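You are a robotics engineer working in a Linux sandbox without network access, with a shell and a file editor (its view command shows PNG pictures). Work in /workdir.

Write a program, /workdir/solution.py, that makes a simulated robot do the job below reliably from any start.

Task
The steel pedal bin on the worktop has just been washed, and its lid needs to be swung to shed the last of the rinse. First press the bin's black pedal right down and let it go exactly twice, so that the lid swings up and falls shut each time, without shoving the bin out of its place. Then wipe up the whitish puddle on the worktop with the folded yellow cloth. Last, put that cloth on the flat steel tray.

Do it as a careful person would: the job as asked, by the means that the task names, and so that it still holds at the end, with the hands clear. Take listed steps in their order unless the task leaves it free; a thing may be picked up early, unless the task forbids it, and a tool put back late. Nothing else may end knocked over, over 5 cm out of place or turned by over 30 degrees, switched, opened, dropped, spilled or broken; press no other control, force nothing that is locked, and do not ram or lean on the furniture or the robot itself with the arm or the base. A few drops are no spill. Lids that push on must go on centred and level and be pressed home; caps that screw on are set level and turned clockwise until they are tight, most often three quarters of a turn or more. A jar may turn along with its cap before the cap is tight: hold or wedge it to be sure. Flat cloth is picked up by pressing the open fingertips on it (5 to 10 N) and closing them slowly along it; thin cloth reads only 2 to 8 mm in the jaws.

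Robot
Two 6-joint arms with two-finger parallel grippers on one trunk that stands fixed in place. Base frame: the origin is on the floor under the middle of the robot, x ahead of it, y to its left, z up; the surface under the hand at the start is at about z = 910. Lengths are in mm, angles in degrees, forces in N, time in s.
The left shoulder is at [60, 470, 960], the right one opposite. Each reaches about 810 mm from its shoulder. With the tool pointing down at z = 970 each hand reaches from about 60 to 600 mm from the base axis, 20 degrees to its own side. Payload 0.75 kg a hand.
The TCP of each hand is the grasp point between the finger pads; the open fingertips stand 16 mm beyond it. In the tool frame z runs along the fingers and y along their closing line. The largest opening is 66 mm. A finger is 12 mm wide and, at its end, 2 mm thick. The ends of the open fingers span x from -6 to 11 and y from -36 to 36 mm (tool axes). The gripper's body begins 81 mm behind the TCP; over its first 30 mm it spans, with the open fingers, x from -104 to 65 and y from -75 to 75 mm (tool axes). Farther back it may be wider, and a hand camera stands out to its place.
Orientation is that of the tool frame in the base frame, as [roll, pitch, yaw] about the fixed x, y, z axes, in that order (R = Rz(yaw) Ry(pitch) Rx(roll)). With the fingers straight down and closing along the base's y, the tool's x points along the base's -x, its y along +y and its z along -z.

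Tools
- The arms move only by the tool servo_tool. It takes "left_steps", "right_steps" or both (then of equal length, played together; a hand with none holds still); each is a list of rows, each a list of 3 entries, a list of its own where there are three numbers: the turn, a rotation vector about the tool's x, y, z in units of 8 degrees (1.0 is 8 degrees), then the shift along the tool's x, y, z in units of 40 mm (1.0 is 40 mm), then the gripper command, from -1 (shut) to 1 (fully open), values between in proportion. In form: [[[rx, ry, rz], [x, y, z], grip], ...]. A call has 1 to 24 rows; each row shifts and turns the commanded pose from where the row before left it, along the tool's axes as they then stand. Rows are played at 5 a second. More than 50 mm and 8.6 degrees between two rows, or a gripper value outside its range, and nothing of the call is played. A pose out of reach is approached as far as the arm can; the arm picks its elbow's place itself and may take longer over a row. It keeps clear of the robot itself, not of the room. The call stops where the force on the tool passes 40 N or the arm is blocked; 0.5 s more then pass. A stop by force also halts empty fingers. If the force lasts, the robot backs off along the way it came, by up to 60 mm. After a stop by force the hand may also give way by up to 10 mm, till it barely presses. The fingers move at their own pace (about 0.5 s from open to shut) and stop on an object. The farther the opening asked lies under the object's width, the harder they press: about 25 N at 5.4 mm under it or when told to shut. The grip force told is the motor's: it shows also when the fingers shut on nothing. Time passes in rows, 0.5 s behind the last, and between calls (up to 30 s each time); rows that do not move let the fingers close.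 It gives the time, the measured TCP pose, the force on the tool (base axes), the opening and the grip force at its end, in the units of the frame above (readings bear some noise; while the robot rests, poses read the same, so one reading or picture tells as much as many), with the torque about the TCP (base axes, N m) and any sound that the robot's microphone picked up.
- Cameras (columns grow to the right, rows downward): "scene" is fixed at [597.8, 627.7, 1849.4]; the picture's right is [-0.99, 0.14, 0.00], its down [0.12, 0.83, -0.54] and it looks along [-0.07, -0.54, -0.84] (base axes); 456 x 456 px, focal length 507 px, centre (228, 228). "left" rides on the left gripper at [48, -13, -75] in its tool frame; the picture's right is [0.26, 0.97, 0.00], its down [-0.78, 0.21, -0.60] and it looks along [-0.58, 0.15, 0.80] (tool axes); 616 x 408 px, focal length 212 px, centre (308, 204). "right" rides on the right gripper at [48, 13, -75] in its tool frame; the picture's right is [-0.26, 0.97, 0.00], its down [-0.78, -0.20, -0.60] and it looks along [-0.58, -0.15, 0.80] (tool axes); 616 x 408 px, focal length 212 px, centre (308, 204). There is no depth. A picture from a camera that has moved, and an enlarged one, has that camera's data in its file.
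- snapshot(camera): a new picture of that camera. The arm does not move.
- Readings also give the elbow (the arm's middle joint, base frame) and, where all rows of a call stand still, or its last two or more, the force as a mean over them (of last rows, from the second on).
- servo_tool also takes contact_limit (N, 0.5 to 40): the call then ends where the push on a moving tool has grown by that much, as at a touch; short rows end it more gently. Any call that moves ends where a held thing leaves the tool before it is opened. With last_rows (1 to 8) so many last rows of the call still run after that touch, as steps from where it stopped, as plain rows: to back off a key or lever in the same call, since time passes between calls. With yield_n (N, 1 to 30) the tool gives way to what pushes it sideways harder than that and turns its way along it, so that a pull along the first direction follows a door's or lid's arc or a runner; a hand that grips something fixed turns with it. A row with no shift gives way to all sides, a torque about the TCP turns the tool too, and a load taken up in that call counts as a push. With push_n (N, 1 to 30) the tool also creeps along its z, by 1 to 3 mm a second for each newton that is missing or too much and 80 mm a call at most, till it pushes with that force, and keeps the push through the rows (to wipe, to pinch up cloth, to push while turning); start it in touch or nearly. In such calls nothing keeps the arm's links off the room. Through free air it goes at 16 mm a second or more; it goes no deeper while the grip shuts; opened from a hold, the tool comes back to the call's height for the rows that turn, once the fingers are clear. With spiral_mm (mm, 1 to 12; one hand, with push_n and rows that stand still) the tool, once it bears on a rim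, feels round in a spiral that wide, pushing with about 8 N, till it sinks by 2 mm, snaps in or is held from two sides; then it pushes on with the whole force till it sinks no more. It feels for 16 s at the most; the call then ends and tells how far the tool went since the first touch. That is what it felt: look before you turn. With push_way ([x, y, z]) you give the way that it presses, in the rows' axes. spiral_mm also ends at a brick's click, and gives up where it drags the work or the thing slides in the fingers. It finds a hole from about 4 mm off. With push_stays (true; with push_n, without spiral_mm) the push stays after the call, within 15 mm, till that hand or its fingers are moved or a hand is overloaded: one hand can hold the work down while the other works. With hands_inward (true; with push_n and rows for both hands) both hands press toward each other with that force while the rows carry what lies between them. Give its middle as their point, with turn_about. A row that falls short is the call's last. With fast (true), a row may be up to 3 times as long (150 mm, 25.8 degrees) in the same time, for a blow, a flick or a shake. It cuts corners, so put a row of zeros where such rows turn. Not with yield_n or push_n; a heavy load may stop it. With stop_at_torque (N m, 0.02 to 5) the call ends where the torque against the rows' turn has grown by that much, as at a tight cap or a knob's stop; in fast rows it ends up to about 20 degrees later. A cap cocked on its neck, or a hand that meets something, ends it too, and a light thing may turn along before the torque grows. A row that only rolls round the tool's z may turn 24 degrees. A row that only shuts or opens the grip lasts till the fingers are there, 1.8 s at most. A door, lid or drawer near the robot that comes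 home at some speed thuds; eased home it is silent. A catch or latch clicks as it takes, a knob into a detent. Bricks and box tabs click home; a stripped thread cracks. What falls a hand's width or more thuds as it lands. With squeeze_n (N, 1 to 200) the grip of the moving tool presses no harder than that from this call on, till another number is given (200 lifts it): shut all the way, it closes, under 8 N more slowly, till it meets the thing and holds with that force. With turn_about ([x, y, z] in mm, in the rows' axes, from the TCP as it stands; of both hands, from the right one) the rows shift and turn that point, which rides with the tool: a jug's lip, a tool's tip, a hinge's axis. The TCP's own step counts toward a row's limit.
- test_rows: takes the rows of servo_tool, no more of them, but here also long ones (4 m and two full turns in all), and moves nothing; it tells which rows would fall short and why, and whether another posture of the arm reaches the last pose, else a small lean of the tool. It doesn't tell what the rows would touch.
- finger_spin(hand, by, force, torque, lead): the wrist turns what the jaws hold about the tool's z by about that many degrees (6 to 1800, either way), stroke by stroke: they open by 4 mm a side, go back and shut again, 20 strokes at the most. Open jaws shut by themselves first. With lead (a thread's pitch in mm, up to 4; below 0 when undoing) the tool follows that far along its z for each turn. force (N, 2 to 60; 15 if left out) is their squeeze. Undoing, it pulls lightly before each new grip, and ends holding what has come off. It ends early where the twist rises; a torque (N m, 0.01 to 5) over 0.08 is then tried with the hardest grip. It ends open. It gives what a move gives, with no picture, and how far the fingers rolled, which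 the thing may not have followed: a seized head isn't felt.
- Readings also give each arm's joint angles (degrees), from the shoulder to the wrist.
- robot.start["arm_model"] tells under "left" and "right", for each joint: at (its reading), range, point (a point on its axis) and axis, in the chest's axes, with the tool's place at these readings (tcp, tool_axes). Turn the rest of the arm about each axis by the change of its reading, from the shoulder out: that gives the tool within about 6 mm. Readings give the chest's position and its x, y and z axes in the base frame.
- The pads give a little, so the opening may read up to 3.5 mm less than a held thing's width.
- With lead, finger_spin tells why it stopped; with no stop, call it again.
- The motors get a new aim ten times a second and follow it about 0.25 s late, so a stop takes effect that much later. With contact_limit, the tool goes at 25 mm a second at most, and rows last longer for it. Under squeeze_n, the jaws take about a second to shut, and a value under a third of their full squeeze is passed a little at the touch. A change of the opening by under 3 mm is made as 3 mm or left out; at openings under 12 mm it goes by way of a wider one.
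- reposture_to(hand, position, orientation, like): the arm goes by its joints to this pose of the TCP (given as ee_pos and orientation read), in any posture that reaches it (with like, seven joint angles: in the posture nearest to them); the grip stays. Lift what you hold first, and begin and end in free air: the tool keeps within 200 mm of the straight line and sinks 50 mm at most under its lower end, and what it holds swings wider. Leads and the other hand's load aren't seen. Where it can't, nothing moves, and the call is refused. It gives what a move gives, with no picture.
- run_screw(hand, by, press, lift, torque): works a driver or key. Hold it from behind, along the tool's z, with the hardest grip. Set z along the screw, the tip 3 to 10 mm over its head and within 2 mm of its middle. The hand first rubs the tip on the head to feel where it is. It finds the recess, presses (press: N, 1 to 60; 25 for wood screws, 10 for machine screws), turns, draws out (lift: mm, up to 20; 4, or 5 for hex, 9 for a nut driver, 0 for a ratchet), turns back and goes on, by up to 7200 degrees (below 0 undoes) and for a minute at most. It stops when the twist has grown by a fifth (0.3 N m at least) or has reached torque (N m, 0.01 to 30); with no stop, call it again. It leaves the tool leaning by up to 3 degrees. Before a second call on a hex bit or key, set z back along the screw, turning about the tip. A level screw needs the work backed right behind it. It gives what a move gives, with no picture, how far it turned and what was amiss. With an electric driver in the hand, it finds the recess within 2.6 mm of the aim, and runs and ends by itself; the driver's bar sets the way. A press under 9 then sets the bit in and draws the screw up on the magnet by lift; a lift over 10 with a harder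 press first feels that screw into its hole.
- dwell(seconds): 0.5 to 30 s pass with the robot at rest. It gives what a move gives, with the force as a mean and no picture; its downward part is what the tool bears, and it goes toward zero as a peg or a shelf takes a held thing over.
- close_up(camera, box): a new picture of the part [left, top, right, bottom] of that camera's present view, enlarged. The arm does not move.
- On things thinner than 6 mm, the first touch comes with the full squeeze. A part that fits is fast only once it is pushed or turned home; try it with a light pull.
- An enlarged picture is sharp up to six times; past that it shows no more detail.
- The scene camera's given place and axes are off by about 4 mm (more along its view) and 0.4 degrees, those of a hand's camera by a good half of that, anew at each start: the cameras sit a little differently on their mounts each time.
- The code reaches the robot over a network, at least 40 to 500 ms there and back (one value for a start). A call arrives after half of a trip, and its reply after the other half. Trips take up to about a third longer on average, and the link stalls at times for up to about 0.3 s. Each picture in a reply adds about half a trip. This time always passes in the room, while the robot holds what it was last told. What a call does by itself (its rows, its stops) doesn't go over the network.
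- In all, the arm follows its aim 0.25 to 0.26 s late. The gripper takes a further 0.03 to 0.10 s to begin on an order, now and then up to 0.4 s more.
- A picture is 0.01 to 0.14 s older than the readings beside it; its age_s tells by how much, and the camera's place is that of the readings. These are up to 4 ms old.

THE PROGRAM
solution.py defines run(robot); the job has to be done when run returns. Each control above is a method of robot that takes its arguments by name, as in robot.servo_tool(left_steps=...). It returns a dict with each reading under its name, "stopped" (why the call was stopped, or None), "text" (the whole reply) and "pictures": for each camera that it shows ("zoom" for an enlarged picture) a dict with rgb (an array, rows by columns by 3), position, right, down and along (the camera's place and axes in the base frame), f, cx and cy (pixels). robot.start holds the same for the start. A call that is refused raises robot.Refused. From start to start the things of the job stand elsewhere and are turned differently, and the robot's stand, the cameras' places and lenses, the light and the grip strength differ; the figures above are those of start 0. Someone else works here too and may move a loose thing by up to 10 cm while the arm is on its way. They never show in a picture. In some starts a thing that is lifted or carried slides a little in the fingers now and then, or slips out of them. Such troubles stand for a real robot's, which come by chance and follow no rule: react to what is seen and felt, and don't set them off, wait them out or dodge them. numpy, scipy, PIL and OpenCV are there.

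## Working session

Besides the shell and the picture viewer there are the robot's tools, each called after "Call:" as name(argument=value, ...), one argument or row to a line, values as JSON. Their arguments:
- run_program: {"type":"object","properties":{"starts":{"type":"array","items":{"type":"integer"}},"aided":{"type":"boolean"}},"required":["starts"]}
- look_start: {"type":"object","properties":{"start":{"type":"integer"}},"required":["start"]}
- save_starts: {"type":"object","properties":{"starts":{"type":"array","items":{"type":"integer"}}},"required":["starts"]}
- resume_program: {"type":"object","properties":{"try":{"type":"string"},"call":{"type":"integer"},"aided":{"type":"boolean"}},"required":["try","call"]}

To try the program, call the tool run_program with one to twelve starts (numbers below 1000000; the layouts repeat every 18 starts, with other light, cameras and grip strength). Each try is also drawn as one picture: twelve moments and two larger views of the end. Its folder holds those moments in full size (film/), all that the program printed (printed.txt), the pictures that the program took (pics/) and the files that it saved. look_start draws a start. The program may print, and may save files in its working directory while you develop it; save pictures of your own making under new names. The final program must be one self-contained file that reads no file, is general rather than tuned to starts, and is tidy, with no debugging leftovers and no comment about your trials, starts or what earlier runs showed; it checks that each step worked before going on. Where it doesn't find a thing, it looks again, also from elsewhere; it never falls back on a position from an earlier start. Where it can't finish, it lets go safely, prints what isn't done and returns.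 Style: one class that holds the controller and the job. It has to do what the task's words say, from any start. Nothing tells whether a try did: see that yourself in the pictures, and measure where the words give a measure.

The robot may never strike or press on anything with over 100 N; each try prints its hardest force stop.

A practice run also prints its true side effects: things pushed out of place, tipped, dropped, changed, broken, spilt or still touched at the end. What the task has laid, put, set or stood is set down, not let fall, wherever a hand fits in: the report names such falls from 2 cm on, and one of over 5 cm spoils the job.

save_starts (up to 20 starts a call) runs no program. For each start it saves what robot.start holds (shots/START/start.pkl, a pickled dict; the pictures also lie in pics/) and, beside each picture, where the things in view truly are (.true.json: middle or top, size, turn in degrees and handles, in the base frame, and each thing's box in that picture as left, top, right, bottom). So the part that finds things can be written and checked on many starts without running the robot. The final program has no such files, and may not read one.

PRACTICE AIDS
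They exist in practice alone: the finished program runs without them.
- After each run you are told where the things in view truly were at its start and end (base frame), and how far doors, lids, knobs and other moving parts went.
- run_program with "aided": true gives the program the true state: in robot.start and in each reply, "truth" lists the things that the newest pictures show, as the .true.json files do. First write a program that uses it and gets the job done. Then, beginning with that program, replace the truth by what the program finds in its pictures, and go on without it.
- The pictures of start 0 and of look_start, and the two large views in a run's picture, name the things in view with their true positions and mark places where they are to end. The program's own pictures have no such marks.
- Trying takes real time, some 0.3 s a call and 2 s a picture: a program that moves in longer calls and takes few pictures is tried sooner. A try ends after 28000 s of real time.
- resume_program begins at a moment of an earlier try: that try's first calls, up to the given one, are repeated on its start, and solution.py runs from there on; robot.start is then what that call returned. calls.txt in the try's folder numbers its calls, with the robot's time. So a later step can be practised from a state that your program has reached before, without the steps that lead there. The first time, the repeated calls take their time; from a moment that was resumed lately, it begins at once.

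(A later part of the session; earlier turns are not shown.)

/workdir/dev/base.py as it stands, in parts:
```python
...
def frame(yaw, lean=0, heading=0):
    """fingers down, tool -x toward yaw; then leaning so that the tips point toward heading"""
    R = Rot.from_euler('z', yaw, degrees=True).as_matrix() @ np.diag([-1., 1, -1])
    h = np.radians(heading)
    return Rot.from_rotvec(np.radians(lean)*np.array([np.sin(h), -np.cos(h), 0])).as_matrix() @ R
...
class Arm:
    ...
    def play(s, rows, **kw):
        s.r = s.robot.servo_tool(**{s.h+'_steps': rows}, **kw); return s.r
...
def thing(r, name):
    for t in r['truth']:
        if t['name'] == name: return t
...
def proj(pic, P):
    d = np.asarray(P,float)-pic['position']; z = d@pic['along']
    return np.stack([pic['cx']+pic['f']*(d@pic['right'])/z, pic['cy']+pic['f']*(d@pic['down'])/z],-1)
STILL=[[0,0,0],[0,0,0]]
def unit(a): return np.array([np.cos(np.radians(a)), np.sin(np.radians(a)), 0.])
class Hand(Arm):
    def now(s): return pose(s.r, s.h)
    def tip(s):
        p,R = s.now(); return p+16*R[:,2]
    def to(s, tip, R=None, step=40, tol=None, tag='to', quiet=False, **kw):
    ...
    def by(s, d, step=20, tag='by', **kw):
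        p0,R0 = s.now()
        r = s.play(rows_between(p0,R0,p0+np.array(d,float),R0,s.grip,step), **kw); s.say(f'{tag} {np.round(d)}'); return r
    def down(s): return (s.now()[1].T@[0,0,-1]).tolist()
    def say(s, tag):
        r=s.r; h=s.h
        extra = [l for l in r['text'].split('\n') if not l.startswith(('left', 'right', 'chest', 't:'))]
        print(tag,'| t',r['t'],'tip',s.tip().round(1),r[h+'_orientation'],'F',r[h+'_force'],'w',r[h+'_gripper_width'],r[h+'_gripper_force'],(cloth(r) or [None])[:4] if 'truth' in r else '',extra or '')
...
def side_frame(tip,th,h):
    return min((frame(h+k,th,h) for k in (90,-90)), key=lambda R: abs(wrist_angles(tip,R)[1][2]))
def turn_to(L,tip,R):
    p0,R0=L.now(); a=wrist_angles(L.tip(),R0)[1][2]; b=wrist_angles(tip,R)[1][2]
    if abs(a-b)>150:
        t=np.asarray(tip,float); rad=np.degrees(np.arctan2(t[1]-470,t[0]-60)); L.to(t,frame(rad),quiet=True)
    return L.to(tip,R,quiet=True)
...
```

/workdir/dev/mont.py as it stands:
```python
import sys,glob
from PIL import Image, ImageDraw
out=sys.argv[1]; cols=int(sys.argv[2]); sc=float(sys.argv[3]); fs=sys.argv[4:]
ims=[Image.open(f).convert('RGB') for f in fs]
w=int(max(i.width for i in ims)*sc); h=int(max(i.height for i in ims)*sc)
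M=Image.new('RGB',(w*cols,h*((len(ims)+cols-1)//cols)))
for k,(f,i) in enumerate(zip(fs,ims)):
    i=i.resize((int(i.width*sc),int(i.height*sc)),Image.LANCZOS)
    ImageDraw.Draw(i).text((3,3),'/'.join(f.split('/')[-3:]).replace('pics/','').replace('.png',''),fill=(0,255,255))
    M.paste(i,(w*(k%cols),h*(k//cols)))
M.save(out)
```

View /workdir/t.png

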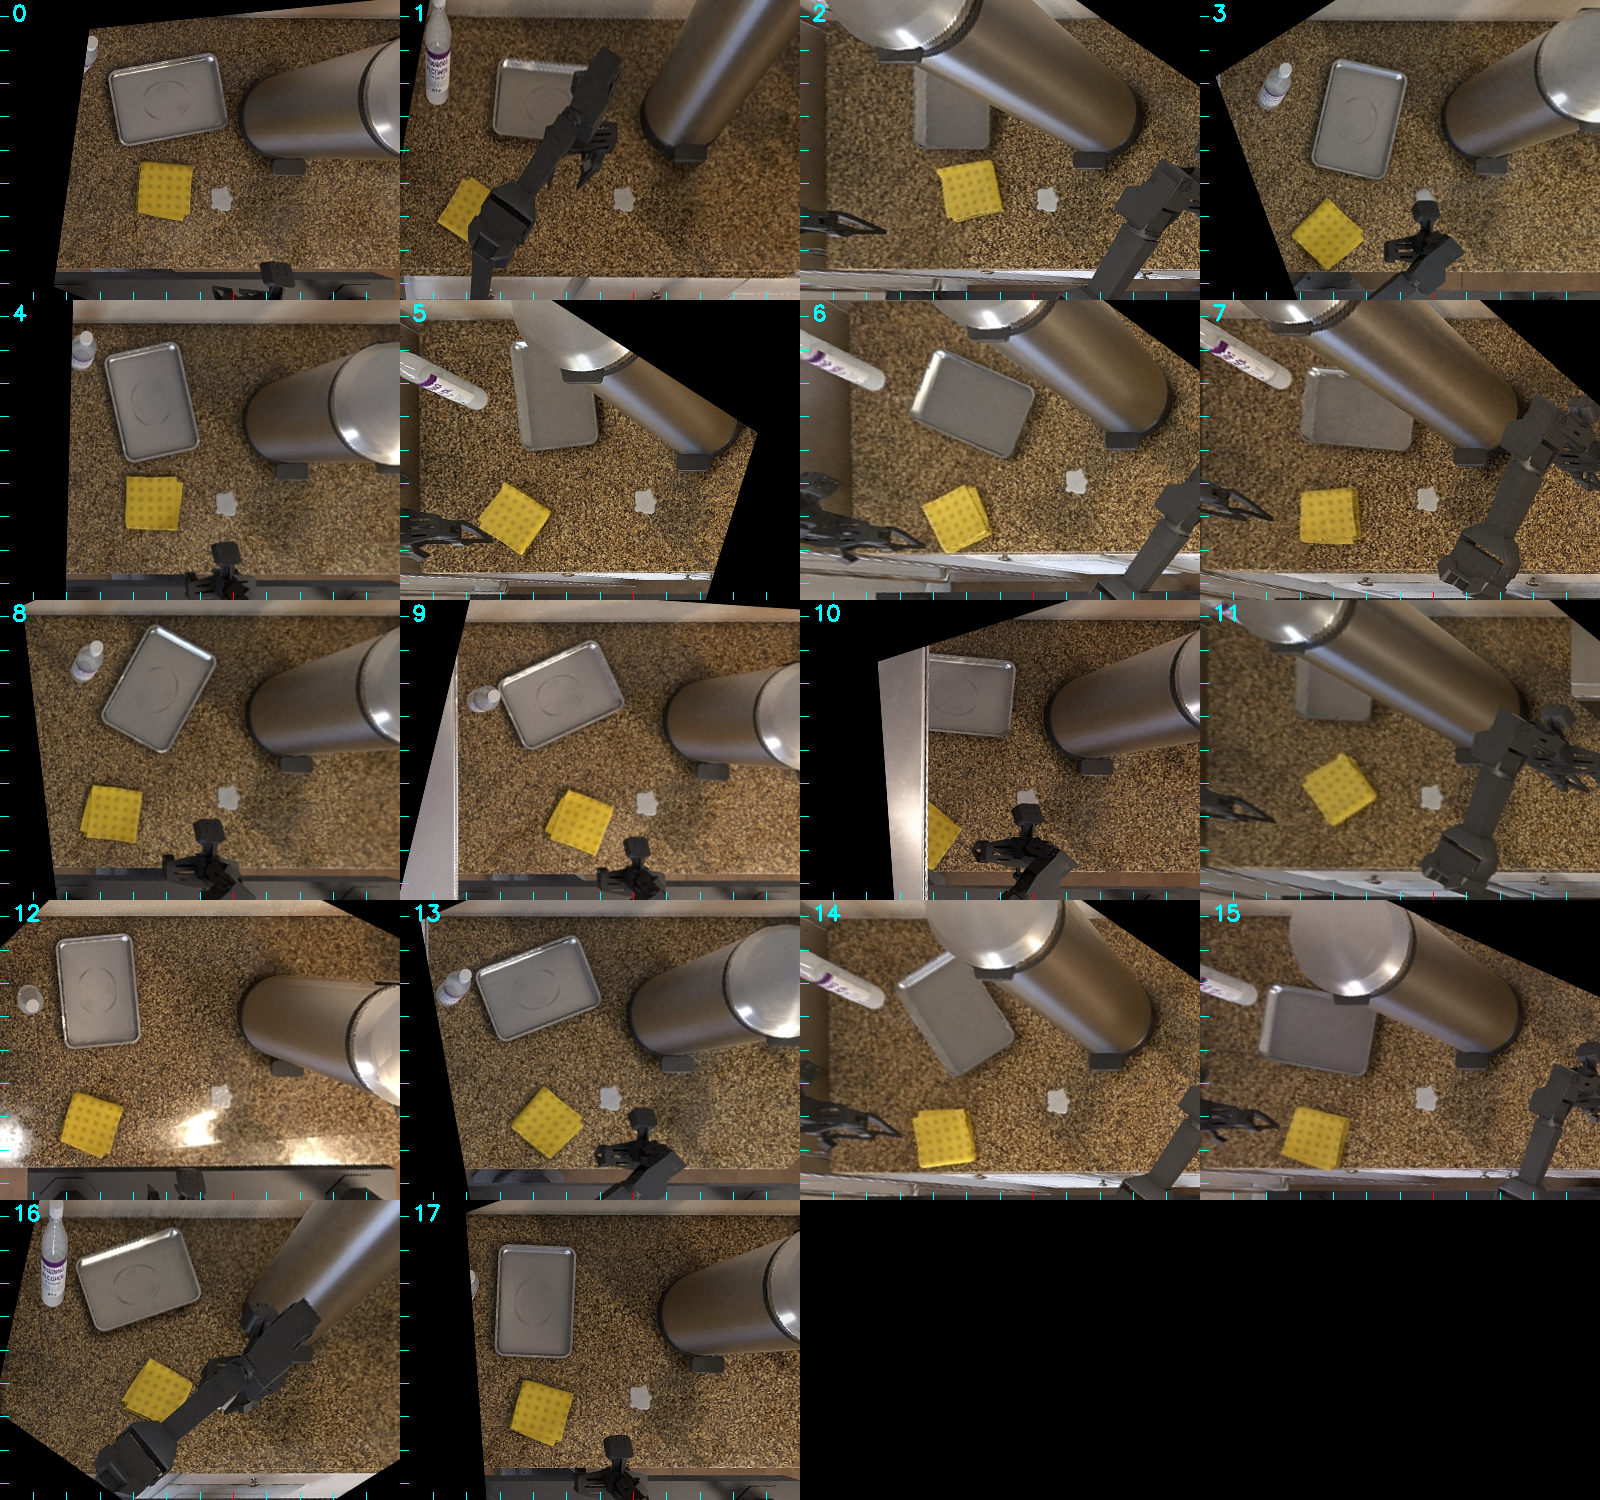

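```bash
cd /workdir && cat > dev/e1.py <<'EOF'
def zoom(robot, P, size=170):
    pic = robot.start['pictures']['scene']; u = proj(pic,P); d = size*pic['f']/np.linalg.norm(np.array(P)-pic['position'])
    box = np.clip([u[0]-d,u[1]-d,u[0]+d,u[1]+d],0,456).astype(int).tolist()
    return robot.close_up(camera='scene', box=box)
def run(robot):
    L = Hand(robot,'left')
    c = np.array(thing(L.r,'folded cleaning cloth')['centre']); tr = thing(L.r,'steel serving tray'); ped=np.array(thing(L.r,'pedal')['centre'])
    pud = ped+[-100,178,0]; pud[2]=910
    rad=np.degrees(np.arctan2(pud[1]-470,pud[0]-60)); L.grip=-1
    turn_to(L,[c[0],c[1],990],frame(rad,20,rad)); L.to([c[0],c[1],942],quiet=True)
    kw=dict(push_n=6,push_way=L.down())
    L.play([STILL+[-1]]*5,**kw); L.say('press')
    def drag(P):
        t=L.tip(); L.by([P[0]-t[0],P[1]-t[1],0],step=12,tag='drag',push_n=6,push_way=L.down())
    drag(pud); drag(pud+[-30,160,0]); zoom(robot,pud,120)
    drag(pud+[0,-30,0]); drag(pud+[-30,160,0]); zoom(robot,pud,120)
    drag([400,240])
    L.to(L.tip()+[0,0,80],quiet=True,tol=15); zoom(robot,pud,120)
    cl = thing(L.r,'folded cleaning cloth'); c=np.array(cl['centre']); T=np.array(tr['centre'])
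    rt=np.degrees(np.arctan2(T[1]-470,T[0]-60))
    k=min(range(4),key=lambda k:abs((cl['yaw']+90*k-rt+180)%360-180)); h=cl['yaw']+90*k; half=[80.5,84][k%2]; th=17
    mid = c+unit(h)*(-half-6+33*np.cos(np.radians(th)))
    R = side_frame([mid[0],mid[1],930],th,h); side = np.sign(R[:,0]@unit(h+90))
    L.grip=1
    turn_to(L,[mid[0],mid[1],1020],R)
    L.to([mid[0],mid[1],955],R,tol=3,quiet=True)
    kw = dict(push_n=8, push_way=L.down())
    L.play([STILL+[1]]*10, **kw); L.say('push')
    L.play([STILL+[float(x)] for x in [.8,.6]], **kw); L.say('close')
    L.grip=-1
    L.play([STILL+[-1]],**kw); L.say('shut')
    L.by([0,0,80],step=10); robot.snapshot(camera='left'); zoom(robot,c+[0,0,40])
    L.to([mid[0],mid[1],1080],step=15); robot.snapshot(camera='left'); zoom(robot,c+[0,0,60])
    h2 = min((tr['yaw']+90*k for k in range(4)), key=lambda a:abs((a-rt+180)%360-180))
    R2 = frame(h2-90*side,45,h2)
    L.to([mid[0]+40,mid[1],1080],R2,step=15); robot.snapshot(camera='left'); zoom(robot,c+[0,0,60])
    P = T-unit(h2)*55
    L.to([P[0],P[1],1060],R2,step=15); robot.snapshot(camera='left'); zoom(robot,T+[0,0,60])
    L.to([P[0],P[1],990],R2,step=10); robot.snapshot(camera='left'); zoom(robot,T+[0,0,30])
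    L.to([P[0],P[1],945],R2,step=10); robot.snapshot(camera='left'); zoom(robot,T+[0,0,30])
    L.grip=0.5
    L.play([STILL+[.5]]*3); L.say('open'); zoom(robot,T+[0,0,30])
    L.by(-L.now()[1][:,2]*70,step=10); L.by([0,0,60]); zoom(robot,T+[0,0,30])
EOF
cat dev/base.py dev/e1.py > solution.py
```

```text
(no output)
```

Call:
run_program(
  starts=[0],
  aided=true,
)

```text
start 0: the program ran to its end; ended at 73 s after 42 calls; force stops 0; side effects: none; picture: runs/010_start0/film.png
truly, at the start (base frame, mm): pedal middle [550.0, -150.0, 949.0], turned to -0.0 degrees (shut 0.0, open 6.0); folded cleaning cloth middle [476.0, 197.0, 920.0], turned -95.0 degrees; steel serving tray middle [747.0, 191.0, 919.0], turned -169.0 degrees; microwave door middle [528.0, -913.0, 1064.0], turned to 0.0 degrees (shut 0.0, open 100.0); cutlery drawer middle [553.0, -776.0, 757.0], slid to 0.0 (shut 0.0, open 360.0)
truly, at the end (base frame, mm): pedal middle [550.0, -150.0, 949.0], turned to -0.0 degrees (shut 0.0, open 6.0); folded cleaning cloth middle [418.0, 229.0, 920.0], turned -109.0 degrees; steel serving tray middle [743.0, 191.0, 919.0], turned -169.0 degrees; microwave door middle [528.0, -913.0, 1064.0], turned to 0.0 degrees (shut 0.0, open 100.0); pedal bin middle [700.0, -150.0, 1082.0], turned -90.0 degrees; rubbing alcohol bottle cap middle [851.0, 460.0, 1103.0], turned -95.0 degrees; rubbing alcohol bottle middle [851.0, 460.0, 1009.0], turned -95.0 degrees; pedal bin lid middle [699.0, -150.0, 1273.0], turned to -0.0 degrees (shut 0.0, open 94.0); cutlery drawer middle [553.0, -776.0, 757.0], slid to 0.0 (shut 0.0, open 360.0)
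truly, parts that move: pedal turns from 0 (shut) to 6 (open) degrees: -0 at the start, -0 to -0 on the way, -0 at the end; microwave door turns from 0 (shut) to 100 (open) degrees: 0 at the start, 0 to 0 on the way, 0 at the end; cutlery drawer slides from 0 (shut) to 360 (open) mm: 0 at the start, 0 to 0 on the way, 0 at the end; towel drawer slides from 0 (shut) to 360 (open) mm: 0 at the start, 0 to 0 on the way, 0 at the end; gadget drawer slides from 0 (shut) to 360 (open) mm: 0 at the start, 0 to 0 on the way, 0 at the end; pedal bin lid turns from 0 (shut) to 94 (open) degrees: -0 at the start, -0 to -0 on the way, -0 at the end
4.0, 0, [909.0, 932.0]) 
drag [-35. 152.   0.] | t 12.7 tip [415.8 175.9 935.8] [-179.6, 21.1, 131.4] F [9.4, -11.6, 11.9] w 0.0 18.6 ([417.0, 177.0, 920.0], -95.0, 0, [909.0, 931.0]) 
drag [  34. -178.    0.] | t 17.3 tip [454.9   8.1 936.3] [179.9, 21.8, 131.7] F [-12.6, 18.6, 6.6] w 0.0 18.5 ([457.0, 11.0, 920.0], -95.0, 0, [909.0, 932.0]) 
drag [-35. 180.   0.] | t 21.4 tip [417.9 177.9 935.6] [-179.5, 21.1, 131.4] F [9.3, -10.5, 12.4] w 0.0 17.9 ([420.0, 180.0, 920.0], -100.0, 0, [909.0, 931.0]) 
drag [-18.  62.   0.] | t 24.1 tip [401.6 240.6 935.5] [-179.6, 21.2, 131.5] F [10.4, -9.4, 11.1] w 0.0 18.6 ([403.0, 242.0, 920.0], -100.0, 0, [909.0, 931.0]) 
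push | t 34.7 tip [343.7 257.1 921.1] [163.0, -0.2, 79.7] F [0.6, -1.4, 10.7] w 65.8 0.5 ([401.0, 246.0, 920.0], -100.0, 0, [909.0, 931.0]) 
close | t 36.5 tip [345.5 256.8 921.7] [162.4, -0.1, 79.9] F [-0.7, -1.3, 12.4] w 56.2 9.5 ([403.0, 244.0, 920.0], -100.0, 0, [909.0, 932.0]) 
shut | t 42.4 tip [347.2 256.4 923.8] [161.7, 0.2, 80.2] F [-0.9, 1.2, 12.5] w 45.6 25.0 ([408.0, 240.0, 922.0], -102.0, 0, [909.0, 934.0]) 
by [ 0  0 80] | t 44.8 tip [343.7 258.8 983.4] [164.9, -1.2, 79.9] F [0.8, -0.1, -9.6] w 0.0 19.8 ([418.0, 229.0, 920.0], -109.0, 0, [909.0, 931.0]) 
to [ 343.  256. 1080.] | t 48.2 tip [ 344.3  256.7 1080.8] [164.7, -1.1, 80.1] F [-0.1, 0.8, -8.5] w 0.0 19.3 ([418.0, 229.0, 920.0], -109.0, 0, [909.0, 931.0]) 
to [ 383.  256. 1080.] | t 51.2 tip [ 381.2  255.3 1089.7] [134.7, 0.7, 100.9] F [2.1, -4.9, 6.1] w 0.0 19.4 ([418.0, 229.0, 920.0], -109.0, 0, [909.0, 931.0]) 
to [ 693.  181. 1060.] | t 57.3 tip [ 663.   187.3 1064.1] [134.7, 0.4, 101.0] F [-10.3, 6.1, -1.9] w 0.0 19.8 ([418.0, 229.0, 920.0], -109.0, 0, [909.0, 931.0]) 
to [693. 181. 990.] | t 61.1 tip [691.1 181.5 989.1] [135.2, -0.4, 100.7] F [-6.5, 4.5, 2.4] w 0.0 19.3 ([418.0, 229.0, 920.0], -109.0, 0, [909.0, 931.0]) 
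to [693. 181. 945.] | t 64.1 tip [693.5 179.8 918.8] [136.5, -1.3, 100.8] F [22.7, -16.1, -0.5] w 0.0 20.1 ([418.0, 229.0, 920.0], -109.0, 0, [909.0, 931.0]) 
open | t 67.3 tip [695.8 181.2 931.6] [135.3, -0.6, 101.2] F [28.0, -19.2, 4.8] w 49.0 0.0 ([418.0, 229.0, 920.0], -109.0, 0, [909.0, 931.0]) 
by [-48. -10.  50.] | t 70.3 tip [649.2 170.3 970.3] [136.1, -1.0, 101.2] F [25.5, -18.8, 1.5] w 49.6 0.0 ([418.0, 229.0, 920.0], -109.0, 0, [909.0, 931.0]) 
by [ 0  0 60] | t 71.8 tip [ 645.4  173.2 1055. ] [134.7, 0.2, 101.4] F [-22.8, 19.0, -9.4] w 49.6 0.0 ([418.0, 229.0, 920.0], -109.0, 0, [909.0, 931.0])
```

```bash
cd /workdir && python3 dev/mont.py t.png 4 0.7 $(ls runs/010_start0/pics/*.png | grep -v /000 | head -8)
```

```text
(no output)
```

View /workdir/t.png

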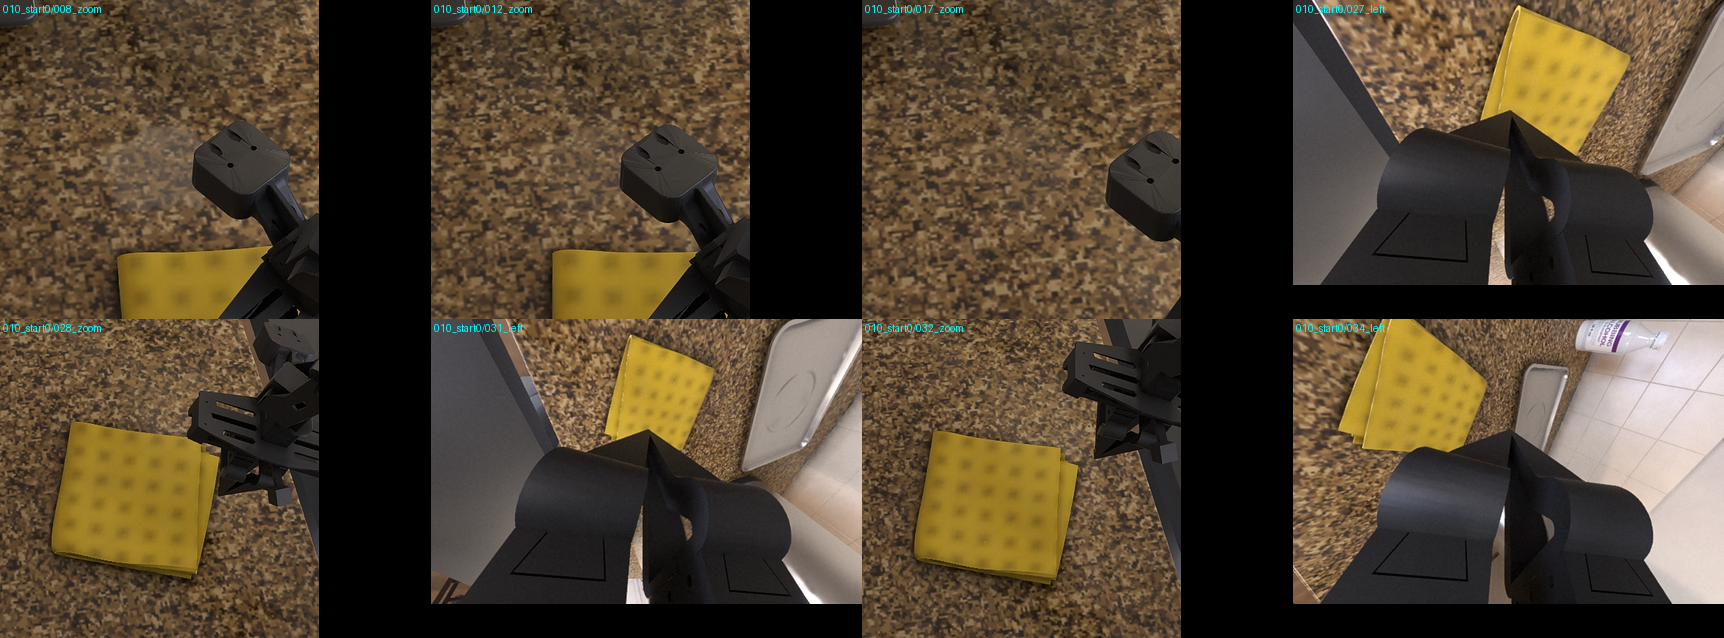

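```bash
cd /workdir && ls runs/005_start0; for d in runs/004* runs/005* runs/006* runs/007*; do echo "== $d"; grep -n "====" $d/printed.txt | head -20; done; head -c 3000 runs/009_start8/printed.txt; head -5 runs/009_start8/calls.txt | cut -c1-300
```

```text
calls.txt
film
film.png
pics
printed.txt
solution.py
== runs/004_start0
1:===== 0 12 20 {'name': 'folded cleaning cloth', 'centre': [476.0, 197.0, 920.0], 'size': [161.0, 168.0, 20.0], 'yaw': -95.0, 'tilt': 0, 'foot_top_z': [909.0, 931.0]}
12:===== 3 8 20 {'name': 'folded cleaning cloth', 'centre': [494.0, 216.0, 920.0], 'size': [161.0, 168.0, 20.0], 'yaw': -96.0, 'tilt': 0, 'foot_top_z': [909.0, 931.0]}
23:===== -3 8 20 {'name': 'folded cleaning cloth', 'centre': [477.0, 194.0, 920.0], 'size': [161.0, 168.0, 20.0], 'yaw': -95.0, 'tilt': 0, 'foot_top_z': [909.0, 931.0]}
34:===== 0 20 20 {'name': 'folded cleaning cloth', 'centre': [495.0, 211.0, 920.0], 'size': [161.0, 168.0, 20.0], 'yaw': -96.0, 'tilt': 0, 'foot_top_z': [909.0, 931.0]}
== runs/005_start0
1:===== 0 8 20 {'name': 'folded cleaning cloth', 'centre': [476.0, 197.0, 920.0], 'size': [161.0, 168.0, 20.0], 'yaw': -95.0, 'tilt': 0, 'foot_top_z': [909.0, 931.0]}
17:===== 1 8 20 {'name': 'folded cleaning cloth', 'centre': [478.0, 207.0, 920.0], 'size': [161.0, 168.0, 20.0], 'yaw': -96.0, 'tilt': 0, 'foot_top_z': [909.0, 931.0]}
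37:===== 0 15 20 {'name': 'folded cleaning cloth', 'centre': [450.0, 215.0, 920.0], 'size': [161.0, 168.0, 20.0], 'yaw': -96.0, 'tilt': 0, 'foot_top_z': [909.0, 931.0]}
66:===== 1 15 20 {'name': 'folded cleaning cloth', 'centre': [449.0, 213.0, 920.0], 'size': [161.0, 168.0, 20.0], 'yaw': -96.0, 'tilt': 0, 'foot_top_z': [909.0, 931.0]}
== runs/006_start0
5:===== (0, 0) 20 {'name': 'folded cleaning cloth', 'centre': [476.0, 197.0, 920.0], 'size': [161.0, 168.0, 20.0], 'yaw': -95.0, 'tilt': 0, 'foot_top_z': [909.0, 931.0]}
18:===== (0, -60) 15 {'name': 'folded cleaning cloth', 'centre': [473.0, 171.0, 920.0], 'size': [161.0, 168.0, 20.0], 'yaw': -94.0, 'tilt': 0, 'foot_top_z': [909.0, 931.0]}
31:===== (-60, 0) 15 {'name': 'folded cleaning cloth', 'centre': [473.0, 160.0, 920.0], 'size': [161.0, 168.0, 20.0], 'yaw': -94.0, 'tilt': 0, 'foot_top_z': [909.0, 931.0]}
== runs/007_start2
5:===== -27 0 5
19:===== -13 0 5
33:===== 0 0 4
47:===== -54 18 8
drag [ -14. -132.    0.] | t 7.1 tip [395.2 245.  932.9] [-179.8, 16.7, 164.6] F [-9.2, 10.9, 12.1] w 0.0 25.9 ([394.0, 246.0, 920.0], 173.0, 0, [909.0, 931.0]) 
===== side 0 th 20 sq 200 h 353.0
push | t 16.0 tip [338.3 252.  922. ] [159.8, -0.2, 83.0] F [1.5, -1.3, 13.0] w 65.9 0.0 ([393.0, 245.0, 920.0], 173.0, 0, [909.0, 931.0]) 
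close | t 17.0 tip [338.1 251.9 920.5] [160.0, -0.2, 83.1] F [0.2, -0.6, 7.5] w 53.1 0.2 ([394.0, 245.0, 920.0], 173.0, 0, [909.0, 931.0]) 
shut | t 22.5 tip [339.8 251.5 923.2] [159.2, 0.0, 83.1] F [-1.6, -1.1, 11.2] w 39.9 32.6 ([400.0, 243.0, 922.0], 172.0, 0, [908.0, 936.0]) 
by [ 0  0 80] | t 24.8 tip [337.3 253.  983.6] [161.7, -1.5, 83.2] F [0.8, -1.2, -9.1] w 24.4 32.8 ([398.0, 241.0, 951.0], 172.0, 40, [904.0, 999.0]) 
by [-30.   4.  10.] | t 28.9 tip [313.2 251.7 966.5] [160.9, -0.7, 83.1] F [10.5, -8.8, 0.0] w 65.9 0.1 ([397.0, 241.0, 920.0], 171.0, 0, [909.0, 931.0]) 
===== side 2 th 20 sq 200 h 171.0
push | t 36.8 tip [452.3 232.  929.2] [-160.7, 0.4, 81.1] F [17.0, -10.1, 3.8] w 65.9 0.1 ([397.0, 241.0, 920.0], 171.0, 0, [909.0, 931.0]) 
close | t 37.9 tip [452.2 232.1 927. ] [-160.7, 0.3, 81.1] F [17.0, -8.5, 3.6] w 53.1 0.0 ([397.0, 241.0, 920.0], 171.0, 0, [909.0, 931.0]) 
shut | t 38.9 tip [452.5 232.3 930.5] [-161.2, 0.5, 81.1] F [18.4, -9.2, 11.0] w 0.0 25.6 ([381.0, 243.0, 920.0], 171.0, 0, [909.0, 931.0]) 
by [ 0  0 80] | t 41.2 tip [ 451.   234.3 1007. ] [-161.3, 0.3, 81.1] F [-17.2, 9.9, -9.9] w 0.0 25.8 ([380.0, 243.0, 920.0], 171.0, 0, [909.0, 931.0]) 
by [30. -5. 10.] | t 44.0 tip [ 472.3  230.8 1020.3] [-161.8, 0.6, 81.0] F [-24.4, 12.4, -10.2] w 65.5 0.1 ([380.0, 243.0, 920.0], 171.0, 0, [909.0, 931.0]) 
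===== side 1 th 20 sq 200 h 81.0
push | t 53.0 tip [370.2 184.5 921.3] [159.8, -0.4, 170.9] F [3.6, -4.3, 10.0] w 65.2 0.0 ([380.0, 243.0, 920.0], 171.0, 0, [909.0, 931.0]) 
close | t 54.1 tip [369.9 183.8 919.2] [160.0, -0.2, 170.8] F [-2.1, 0.6, 6.8] w 52.6 0.8 ([380.0, 243.0, 920.0], 171.0, 0, [909.0, 931.0]) 
shut | t 59.7 tip [370.6 184.6 920.9] [159.7, 0.1, 170.6] F [4.8, -6.9, 12.5] w 44.2 33.3 ([381.0, 245.0, 921.0], 171.0, 0, [909.0, 933.0]) 
by [ 0  0 80] | t 61.9 tip [369.1 185.  978.4] [158.2, -2.5, 170.9] F [-0.4, -0.2, -8.9] w 23.8 33.1 ([380.0, 247.0, 949.0], 171.0, 31, [905.0, 993.0]) 
by [ -5. -30.  10.] | t 65.7 tip [367.9 156.6 978.5] [159.6, -0.6, 171.0] F [-11.6, 16.4, -6.2] w 65.9 0.1 ([384.0, 246.0, 920.0], 171.0, 0, [909.0, 931.0]) 
===== side 3 th 20 sq 200 h 261.0
push | t 73.5 tip [396.9 303.1 924.8] [-160.3, 0.4, 171.0] F [2.1, -0.1, 7.2] w 65.9 0.1 ([384.0, 246.0, 920.0], 171.0, 0, [909.0, 931.0]) 
close | t 74.6 tip [396.5 302.  923.8] [-160.0, 0.3, 171.0] F [1.0, 1.2, 10.8] w 53.2 0.7 ([384.0, 246.0, 920.0], 171.0, 0, [909.0, 931.0]) 
shut | t 80.2 tip [398.2 301.4 925.5] [-159.5, 0.9, 171.3] F [2.3, 1.7, 12.1] w 43.7 33.1 ([384.0, 242.0, 921.0], 170.0, 0, [909.0, 934.0]) 
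by [ 0  0 80] | t 82.4 tip [396.1 303.  984.4] [-160.4, -2.1, 171.0] F [1.0, -0.2, -9.1 1.6 s servo_tool
2 2.6 s servo_tool
3 4.1 s servo_tool
4 7.1 s servo_tool
5 8.0 s servo_tool
```

```bash
cd /workdir && for n in 004 005 006 007; do echo "== $n"; sed -n '/^def run/,$p' runs/${n}*/solution.py; done; cut -c1-220 runs/007_start2/printed.txt | sed -n 1,60p
```

```text
== 004
def run(robot):
    L = Arm(robot,'left')
    r = robot.start
    for (tilt, push, n) in [(0,12,20),(3,8,20),(-3,8,20),(0,20,20)]:
        cl = thing(r,'folded cleaning cloth'); print('=====',tilt,push,n,cl)
        c = np.array(cl['centre'])
        head = np.degrees(np.arctan2(c[1]-470,c[0]-60))
        L.grip=1
        R = frame(head) @ Rot.from_euler('x',tilt,degrees=True).as_matrix()
        L.go([c[0],c[1],1000], R)
        L.go([c[0],c[1],950], step=15)
        r = L.play([[[0,0,0],[0,0,0],1]]*10, push_n=push); brief(r,'left','push'); print(r['left_wrist_torque'])
        robot.snapshot(camera='left')
        for gs in np.array_split(np.linspace(0.9,-1,n),2):
            r = L.play([[[0,0,0],[0,0,0],float(g)] for g in gs]+[[[0,0,0],[0,0,0],float(gs[-1])]]*2, push_n=push); brief(r,'left','pinch'); print(thing(r,'folded cleaning cloth'))
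            robot.snapshot(camera='left')
        L.grip=-1
        L.p,_ = pose(r,'left')
        r=L.go(L.p+[0,0,100], step=10)
        L.p,_ = pose(r,'left')
        r=robot.snapshot(camera='left'); print(thing(r,'folded cleaning cloth'))
        if L.r['left_gripper_width']>1: break
    robot.close_up(camera='scene', box=[160,180,360,380])
== 005
def run(robot):
    L = Arm(robot,'left')
    r = robot.start
    for (k, push, n) in [(0,8,20),(1,8,20),(0,15,20),(1,15,20)]:
        cl = thing(r,'folded cleaning cloth'); print('=====',k,push,n,cl)
        c = np.array(cl['centre'])
        head = np.degrees(np.arctan2(c[1]-470,c[0]-60))
        yaw = (cl['yaw']+45)%90-45 - 90*k
        L.grip=1
        R = frame(yaw)
        L.go([c[0],c[1],1000], R)
        r=L.go([c[0],c[1],952], step=15)
        t0 = L.R.T@np.array(r['left_wrist_torque']); print('free torque', t0)
        r = L.play([[[0,0,0],[0,0,0],1]]*10, push_n=push); brief(r,'left','push'); 
        for it in range(8):
            tq = L.R.T@np.array(r['left_wrist_torque']); print('torque', tq)
            if abs(tq[0])<0.08: break
            d = float(np.clip(tq[0]*2.5,-1,1))
            r = L.play([[[d/8,0,0],[0,0,0],1]]+[[[0,0,0],[0,0,0],1]]*3, push_n=push); brief(r,'left',f'roll {d}')
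            L.R = L.R@Rot.from_euler('x',d,degrees=True).as_matrix()
        robot.snapshot(camera='left')
        for gs in np.array_split(np.linspace(0.9,-1,n),3):
            r = L.play([[[0,0,0],[0,0,0],float(g)] for g in gs]+[[[0,0,0],[0,0,0],float(gs[-1])]]*2, push_n=push); brief(r,'left','pinch'); print(thing(r,'folded cleaning cloth'),L.R.T@np.array(r['left_wrist_torque']))
            robot.snapshot(camera='left')
        L.grip=-1
        L.p,_ = pose(r,'left')
        r=L.go(L.p+[0,0,100], step=10)
        L.p,_ = pose(r,'left')
        r=robot.snapshot(camera='left'); print(thing(r,'folded cleaning cloth'))
        if L.r['left_gripper_width']>1: break
    robot.close_up(camera='scene', box=[160,180,360,380])
== 006
def run(robot):
    L = Arm(robot,'left'); A = Arm(robot,'right')
    r = robot.start
    A.go([300,-450,1130], frame(0))
    A.go([380,-60,1050], frame(65,45,65))
    A.go([395,-20,960])
    robot.snapshot(camera='right')
    def side(): 
        r=robot.close_up(camera='right', box=[200,110,420,256]); print(cloth(r)); return r
    side()
    for (off, push) in [((0,0),20),((0,-60),15),((-60,0),15)]:
        cl = thing(r,'folded cleaning cloth'); print('=====',off,push,cl)
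        c = np.array(cl['centre'])+[*off,0]
        yaw = (cl['yaw']+45)%90-45
        L.grip=1
        R = frame(yaw)@Rot.from_euler('x',1,degrees=True).as_matrix()
        L.go([c[0],c[1],1000], R)
        r=L.go([c[0],c[1],952], step=15)
        r = L.play([STILL+[1]]*10, push_n=push); brief(r,'left','push'); 
        side()
        for gs in np.array_split(np.linspace(0.9,-1,12),3):
            r = L.play([STILL+[float(g)] for g in gs]+[STILL+[float(gs[-1])]]*2, push_n=push); brief(r,'left','pinch')
            side()
        L.grip=-1
        L.p,_ = pose(r,'left')
        r=L.go(L.p+[0,0,100], step=10)
        L.p,_ = pose(r,'left')
        r=side()
        if L.r['left_gripper_width']>1: break
== 007
def run(robot):
    L = Arm(robot,'left'); A = Arm(robot,'right')
    r = robot.start
    A.go([300,-450,1130], frame(0))
    A.go([440,-60,1050], frame(90,45,90))
    A.go([440,20,955])
    def side(): 
        r=robot.close_up(camera='right', box=[190,100,430,260]); print(cloth(r)); return r
    r=side()
    # name, offset along closing axis, tool roll, push
    for (off, th, push) in [(-27,0,5),(-13,0,5),(0,0,4),(-54,18,8),(-54,25,8)]:
        cl = thing(r,'folded cleaning cloth'); print('=====',off,th,push)
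        h = (cl['yaw']+90)%180-90
        c = np.array(cl['centre'])+off*unit(h)
        L.grip=1
        R = frame(h-90, th+2.5, h)
        c = c - 16*R[:,2]*[1,1,0]
        L.go([c[0],c[1],1000], R)
        r=L.go([c[0],c[1],952-th*.4], step=15)
        way = (R.T@[0,0,-1]).tolist()
        kw = dict(push_n=push, push_way=way)
        r = L.play([STILL+[1]]*10, **kw); brief(r,'left','push'); print((R.T@r['left_wrist_torque']).round(2))
        side()
        for gs in np.array_split(np.linspace(0.9,-1,18),3):
            r = L.play([STILL+[float(g)] for g in gs]+[STILL+[float(gs[-1])]]*2, **kw); brief(r,'left','pinch')
            side()
        L.grip=-1
        L.p,_ = pose(r,'left')
        r=L.go(L.p+[0,0,100], step=10)
        L.p,_ = pose(r,'left')
        r=side()
        if L.r['left_gripper_width']>1: break
go [ 300. -450. 1130.] t 2.0 [303.4, -451.9, 1126.6] [-179.5, -0.5, 180.0] F [9.9, -0.1, 3.6] w 66.1 0.1 q [4.6, -20.0, 0.0, 97.7, -0.4, 103.0, 4.5] stop None
go [ 440.  -60. 1050.] t 5.3 [439.5, -63.7, 1042.7] [-179.7, 43.3, -90.4] F [-14.1, -9.8, -4.3] w 66.1 0.0 q [35.5, 21.5, 0.0, 74.1, 38.8, 61.7, -66.0] stop None
go [440.  20. 955.] t 6.9 [438.6, 13.6, 945.2] [179.9, 43.1, -90.2] F [-13.9, -13.3, 0.1] w 66.1 0.1 q [42.5, 35.8, 0.0, 69.1, 40.6, 50.6, -67.0] stop None
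([476.0, 196.0, 920.0], -168.0, 0, [909.0, 931.0], [161.0, 168.0, 20.0])
===== -27 0 5
go [ 448.9  190.2 1000. ] t 10.1 [446.8, 189.9, 1002.3] [177.7, 0.1, 102.2] F [-9.4, 6.0, -0.1] w 66.1 0.1 q [36.6, 23.1, 0.0, 68.9, -1.7, 86.4, -41.2] stop None
go [448.9 190.2 952. ] t 11.6 [449.6, 188.2, 959.8] [177.1, 0.9, 101.8] F [3.7, -2.7, 7.6] w 66.1 0.1 q [36.6, 23.9, 0.0, 75.9, -1.7, 77.6, -41.4] stop None
push t 14.3 [450.3, 187.6, 949.5] [176.9, 1.1, 101.8] F [0.0, -1.0, 7.4] w 65.7 0.1 q [36.5, 24.3, 0.0, 77.3, -1.6, 75.6, -41.2] stop None
[ 0.04 -0.    0.06]
([476.0, 196.0, 921.0], -168.0, 0, [909.0, 932.0], [161.0, 168.0, 20.0])
pinch t 16.9 [449.6, 187.3, 948.4] [177.0, 1.2, 101.8] F [4.1, -3.6, 15.8] w 44.8 0.7 q [36.6, 24.3, 0.0, 77.4, -1.5, 75.5, -41.3] stop None
([484.0, 196.0, 920.0], -168.0, 0, [909.0, 931.0], [161.0, 168.0, 20.0])
pinch t 19.7 [449.5, 186.7, 947.7] [177.0, 1.2, 102.0] F [-3.0, 0.3, 9.8] w 22.4 0.5 q [36.6, 24.3, 0.0, 77.5, -1.5, 75.3, -41.1] stop None
([493.0, 197.0, 920.0], -168.0, 0, [909.0, 931.0], [161.0, 168.0, 20.0])
pinch t 23.1 [450.1, 187.5, 946.6] [176.8, 1.2, 101.8] F [7.4, -5.8, 14.8] w 0.0 17.6 q [36.6, 24.4, 0.0, 77.7, -1.7, 75.0, -41.2] stop None
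([505.0, 198.0, 921.0], -169.0, 0, [909.0, 932.0], [161.0, 168.0, 20.0])
go [ 450.1  187.5 1046.6] t 26.1 [448.2, 190.4, 1022.7] [178.5, -0.9, 101.9] F [-5.8, 3.2, -9.3] w 0.0 17.6 q [36.5, 24.3, 0.0, 63.2, -1.7, 92.3, -41.8] stop None
([505.0, 199.0, 920.0], -169.0, 0, [909.0, 931.0], [161.0, 168.0, 20.0])
===== -13 0 5
go [ 491.6  196.4 1000. ] t 27.5 [489.4, 196.0, 1015.4] [177.3, 0.4, 101.2] F [-21.7, 14.1, -9.3] w 65.7 0.1 q [33.2, 30.4, 0.0, 54.6, -1.6, 92.9, -45.8] stop None
go [491.6 196.4 952. ] t 29.0 [492.2, 194.6, 972.3] [177.0, 0.7, 100.9] F [4.3, -3.3, 7.3] w 65.7 0.1 q [33.1, 30.5, 0.0, 62.6, -1.6, 84.2, -45.8] stop None
push t 31.7 [493.3, 194.5, 949.1] [176.7, 1.0, 100.9] F [9.5, -5.4, 17.0] w 66.1 0.7 q [33.1, 31.0, 0.0, 66.2, -1.6, 79.8, -45.8] stop None
[0.54 0.28 0.  ]
([505.0, 199.0, 920.0], -169.0, 0, [909.0, 932.0], [161.0, 168.0, 20.0])
pinch t 34.5 [491.8, 193.4, 948.2] [177.2, 1.1, 100.7] F [0.9, -2.4, 15.9] w 44.8 1.3 q [33.1, 31.0, 0.0, 66.4, -1.2, 79.9, -46.0] stop None
([511.0, 198.0, 920.0], -170.0, 0, [909.0, 931.0], [161.0, 168.0, 20.0])
pinch t 37.2 [492.2, 192.5, 947.6] [177.0, 1.2, 100.6] F [-1.7, -1.1, 10.4] w 23.2 1.4 q [33.2, 31.0, 0.0, 66.6, -1.3, 79.5, -46.0] stop None
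([519.0, 196.0, 920.0], -175.0, 0, [909.0, 931.0], [161.0, 168.0, 20.0])
pinch t 40.6 [492.6, 193.4, 946.4] [176.9, 1.1, 100.8] F [9.3, -7.1, 19.2] w 0.0 16.5 q [33.2, 31.1, 0.0, 66.7, -1.4, 79.3, -45.9] stop None
([526.0, 194.0, 920.0], -179.0, 0, [909.0, 931.0], [161.0, 168.0, 20.0])
go [ 492.6  193.4 1046.4] t 43.9 [490.6, 195.8, 1032.7] [177.6, 0.2, 100.9] F [-23.5, 15.3, -11.4] w 0.0 16.9 q [33.1, 31.5, 0.0, 49.3, -1.5, 97.3, -46.3] stop None
([526.0, 195.0, 920.0], -179.0, 0, [909.0, 931.0], [161.0, 168.0, 20.0])
===== 0 0 4
go [ 525.3  195.  1000. ] t 45.3 [524.2, 195.4, 1000.7] [178.0, 0.2, 91.3] F [-26.4, 15.0, -9.7] w 65.7 0.1 q [30.9, 39.4, 0.0, 41.7, -1.0, 97.1, -57.9] stop None
go [525.3 195.  952. ] t 46.8 [527.5, 194.3, 948.6] [178.1, 0.2, 91.1] F [21.3, -12.7, 13.2] w 65.7 0.6 q [30.9, 39.5, 0.0, 51.6, -0.9, 87.2, -58.0] stop None
push t 49.5 [527.5, 194.3, 948.7] [177.9, 0.3, 91.1] F [11.5, -7.8, 7.9] w 65.7 0.0 q [30.9, 39.3, 0.0, 51.9, -0.9, 86.9, -58.1] stop None
[0.27 0.19 0.02]
([526.0, 195.0, 920.0], -179.0, 0, [909.0, 931.0], [161.0, 168.0, 20.0])
pinch t 52.1 [526.9, 193.5, 948.2] [177.2, 0.6, 91.0] F [17.8, -11.0, 17.1] w 44.5 1.0 q [31.0, 38.6, 0.0, 53.3, -1.0, 85.5, -58.0] stop None
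([530.0, 194.0, 920.0], -179.0, 0, [909.0, 931.0], [161.0, 168.0, 20.0])
pinch t 54.8 [526.6, 193.2, 947.3] [177.2, 0.7, 90.9] F [-10.7, 5.1, 2.5] w 22.4 0.9 q [31.0, 38.4, 0.0, 53.7, -0.9, 85.1, -58.1] stop None
([532.0, 194.0, 920.0], -179.0, 0, [909.0, 931.0], [161.0, 168.0, 20.0])
pinch t 58.3 [527.2, 192.9, 946.5] [176.9, 0.9, 90.8] F [18.3, -12.4, 16.4] w 0.0 17.9 q [31.0, 38.3, 0.0, 54.0, -0.9, 84.6, -58.1] stop None
([535.0, 193.0, 920.0], -179.0, 0, [909.0, 931.0], [161.0, 168.0, 20.0])
go [ 527.2  192.9 1046.5] t 61.3 [524.8, 194.8, 1040.8] [177.5, 0.6, 90.9] F [-27.0, 15.5, -11.6] w 0.0 17.2 q [30.9, 43.9, 0.0, 25.5, -0.9, 108.2, -58.5] stop None
([534.0, 193.0, 920.0], -179.0, 0, [909.0, 931.0], [161.0, 168.0, 20.0])
===== -54 18 8
go [ 474.4  192.  1000. ] t 63.0 [477.7, 192.1, 986.9] [161.2, -0.4, 91.4] F [17.1, -12.6, 2.2] w 65.7 0.0 q [38.5, 19.3, 0.0, 79.8, -13.3, 67.1, -46.5] stop None
go [474.4 192.  944.8] t 64.5 [476.7, 191.9, 952.1] [159.2, 0.8, 91.1] F [3.3, -2.0, 6.0] w 65.7 0.0 q [38.7, 19.3, 0.0, 87.1, -14.9, 57.8, -43.9] stop None
push t 67.2 [477.8, 191.3, 937.3] [158.9, 0.7, 90.8] F [0.1, -2.2, 13.5] w 65.7 0.0 q [38.8, 20.2, 0.0, 88.7, -15.7, 55.1, -43.2] stop None
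[ 0.41 -0.05  0.12]
([534.0, 193.0, 920.0], -179.0, 0, [909.0, 931.0], [161.0, 168.0, 20.0])
pinch t 74.7 [477.6, 189.2, 934.1] [158.1, 1.2, 91.1] F [1.4, -3.4, 13.2] w 48.3 9.3 q [39.1, 20.2, 0.0, 89.5, -16.3, 53.7, -41.8] stop None
([539.0, 191.0, 920.0], -178.0, 0, [909.0, 931.0], [161.0, 168.0, 20.0])
pinch t 106.0 [477.4, 189.3, 934.2] [158.0, 1.3, 91.1] F [-1.6, -1.5, 10.3] w 47.5 20.3 q [39.1, 20.1, 0.0, 89.7, -16.3, 53.4, -41.8] stop None
([539.0, 191.0, 920.0], -178.0, 0, [909.0, 931.0], [161.0, 168.0, 20.0])
pinch t 137.5 [477.3, 189.3, 934.3] [158.0, 1.4, 91.1] F [-3.3, 0.9, 11.2] w 47.1 19.3 q [39.0, 20.1, 0.0, 89.8, -16.2, 53.4, -41.8] stop None
([539.0, 191.0, 920.0], -178.0, 0, [909.0, 931.0], [161.0, 168.0, 20.0])
go [ 477.3  189.3 1034.3] t 140.5 [474.9, 191.6, 1002.8] [161.5, -1.1, 90.9] F [-0.2, 0.5, -10.6] w 19.8 21.9 q [38.8, 18.8, 0.0, 77.4, -13.4, 70.5, -47.5] stop None
([540.0, 192.0, 958.0], -180.0, 37, [907.0, 1009.0], [161.0, 168.0, 20.0])
```

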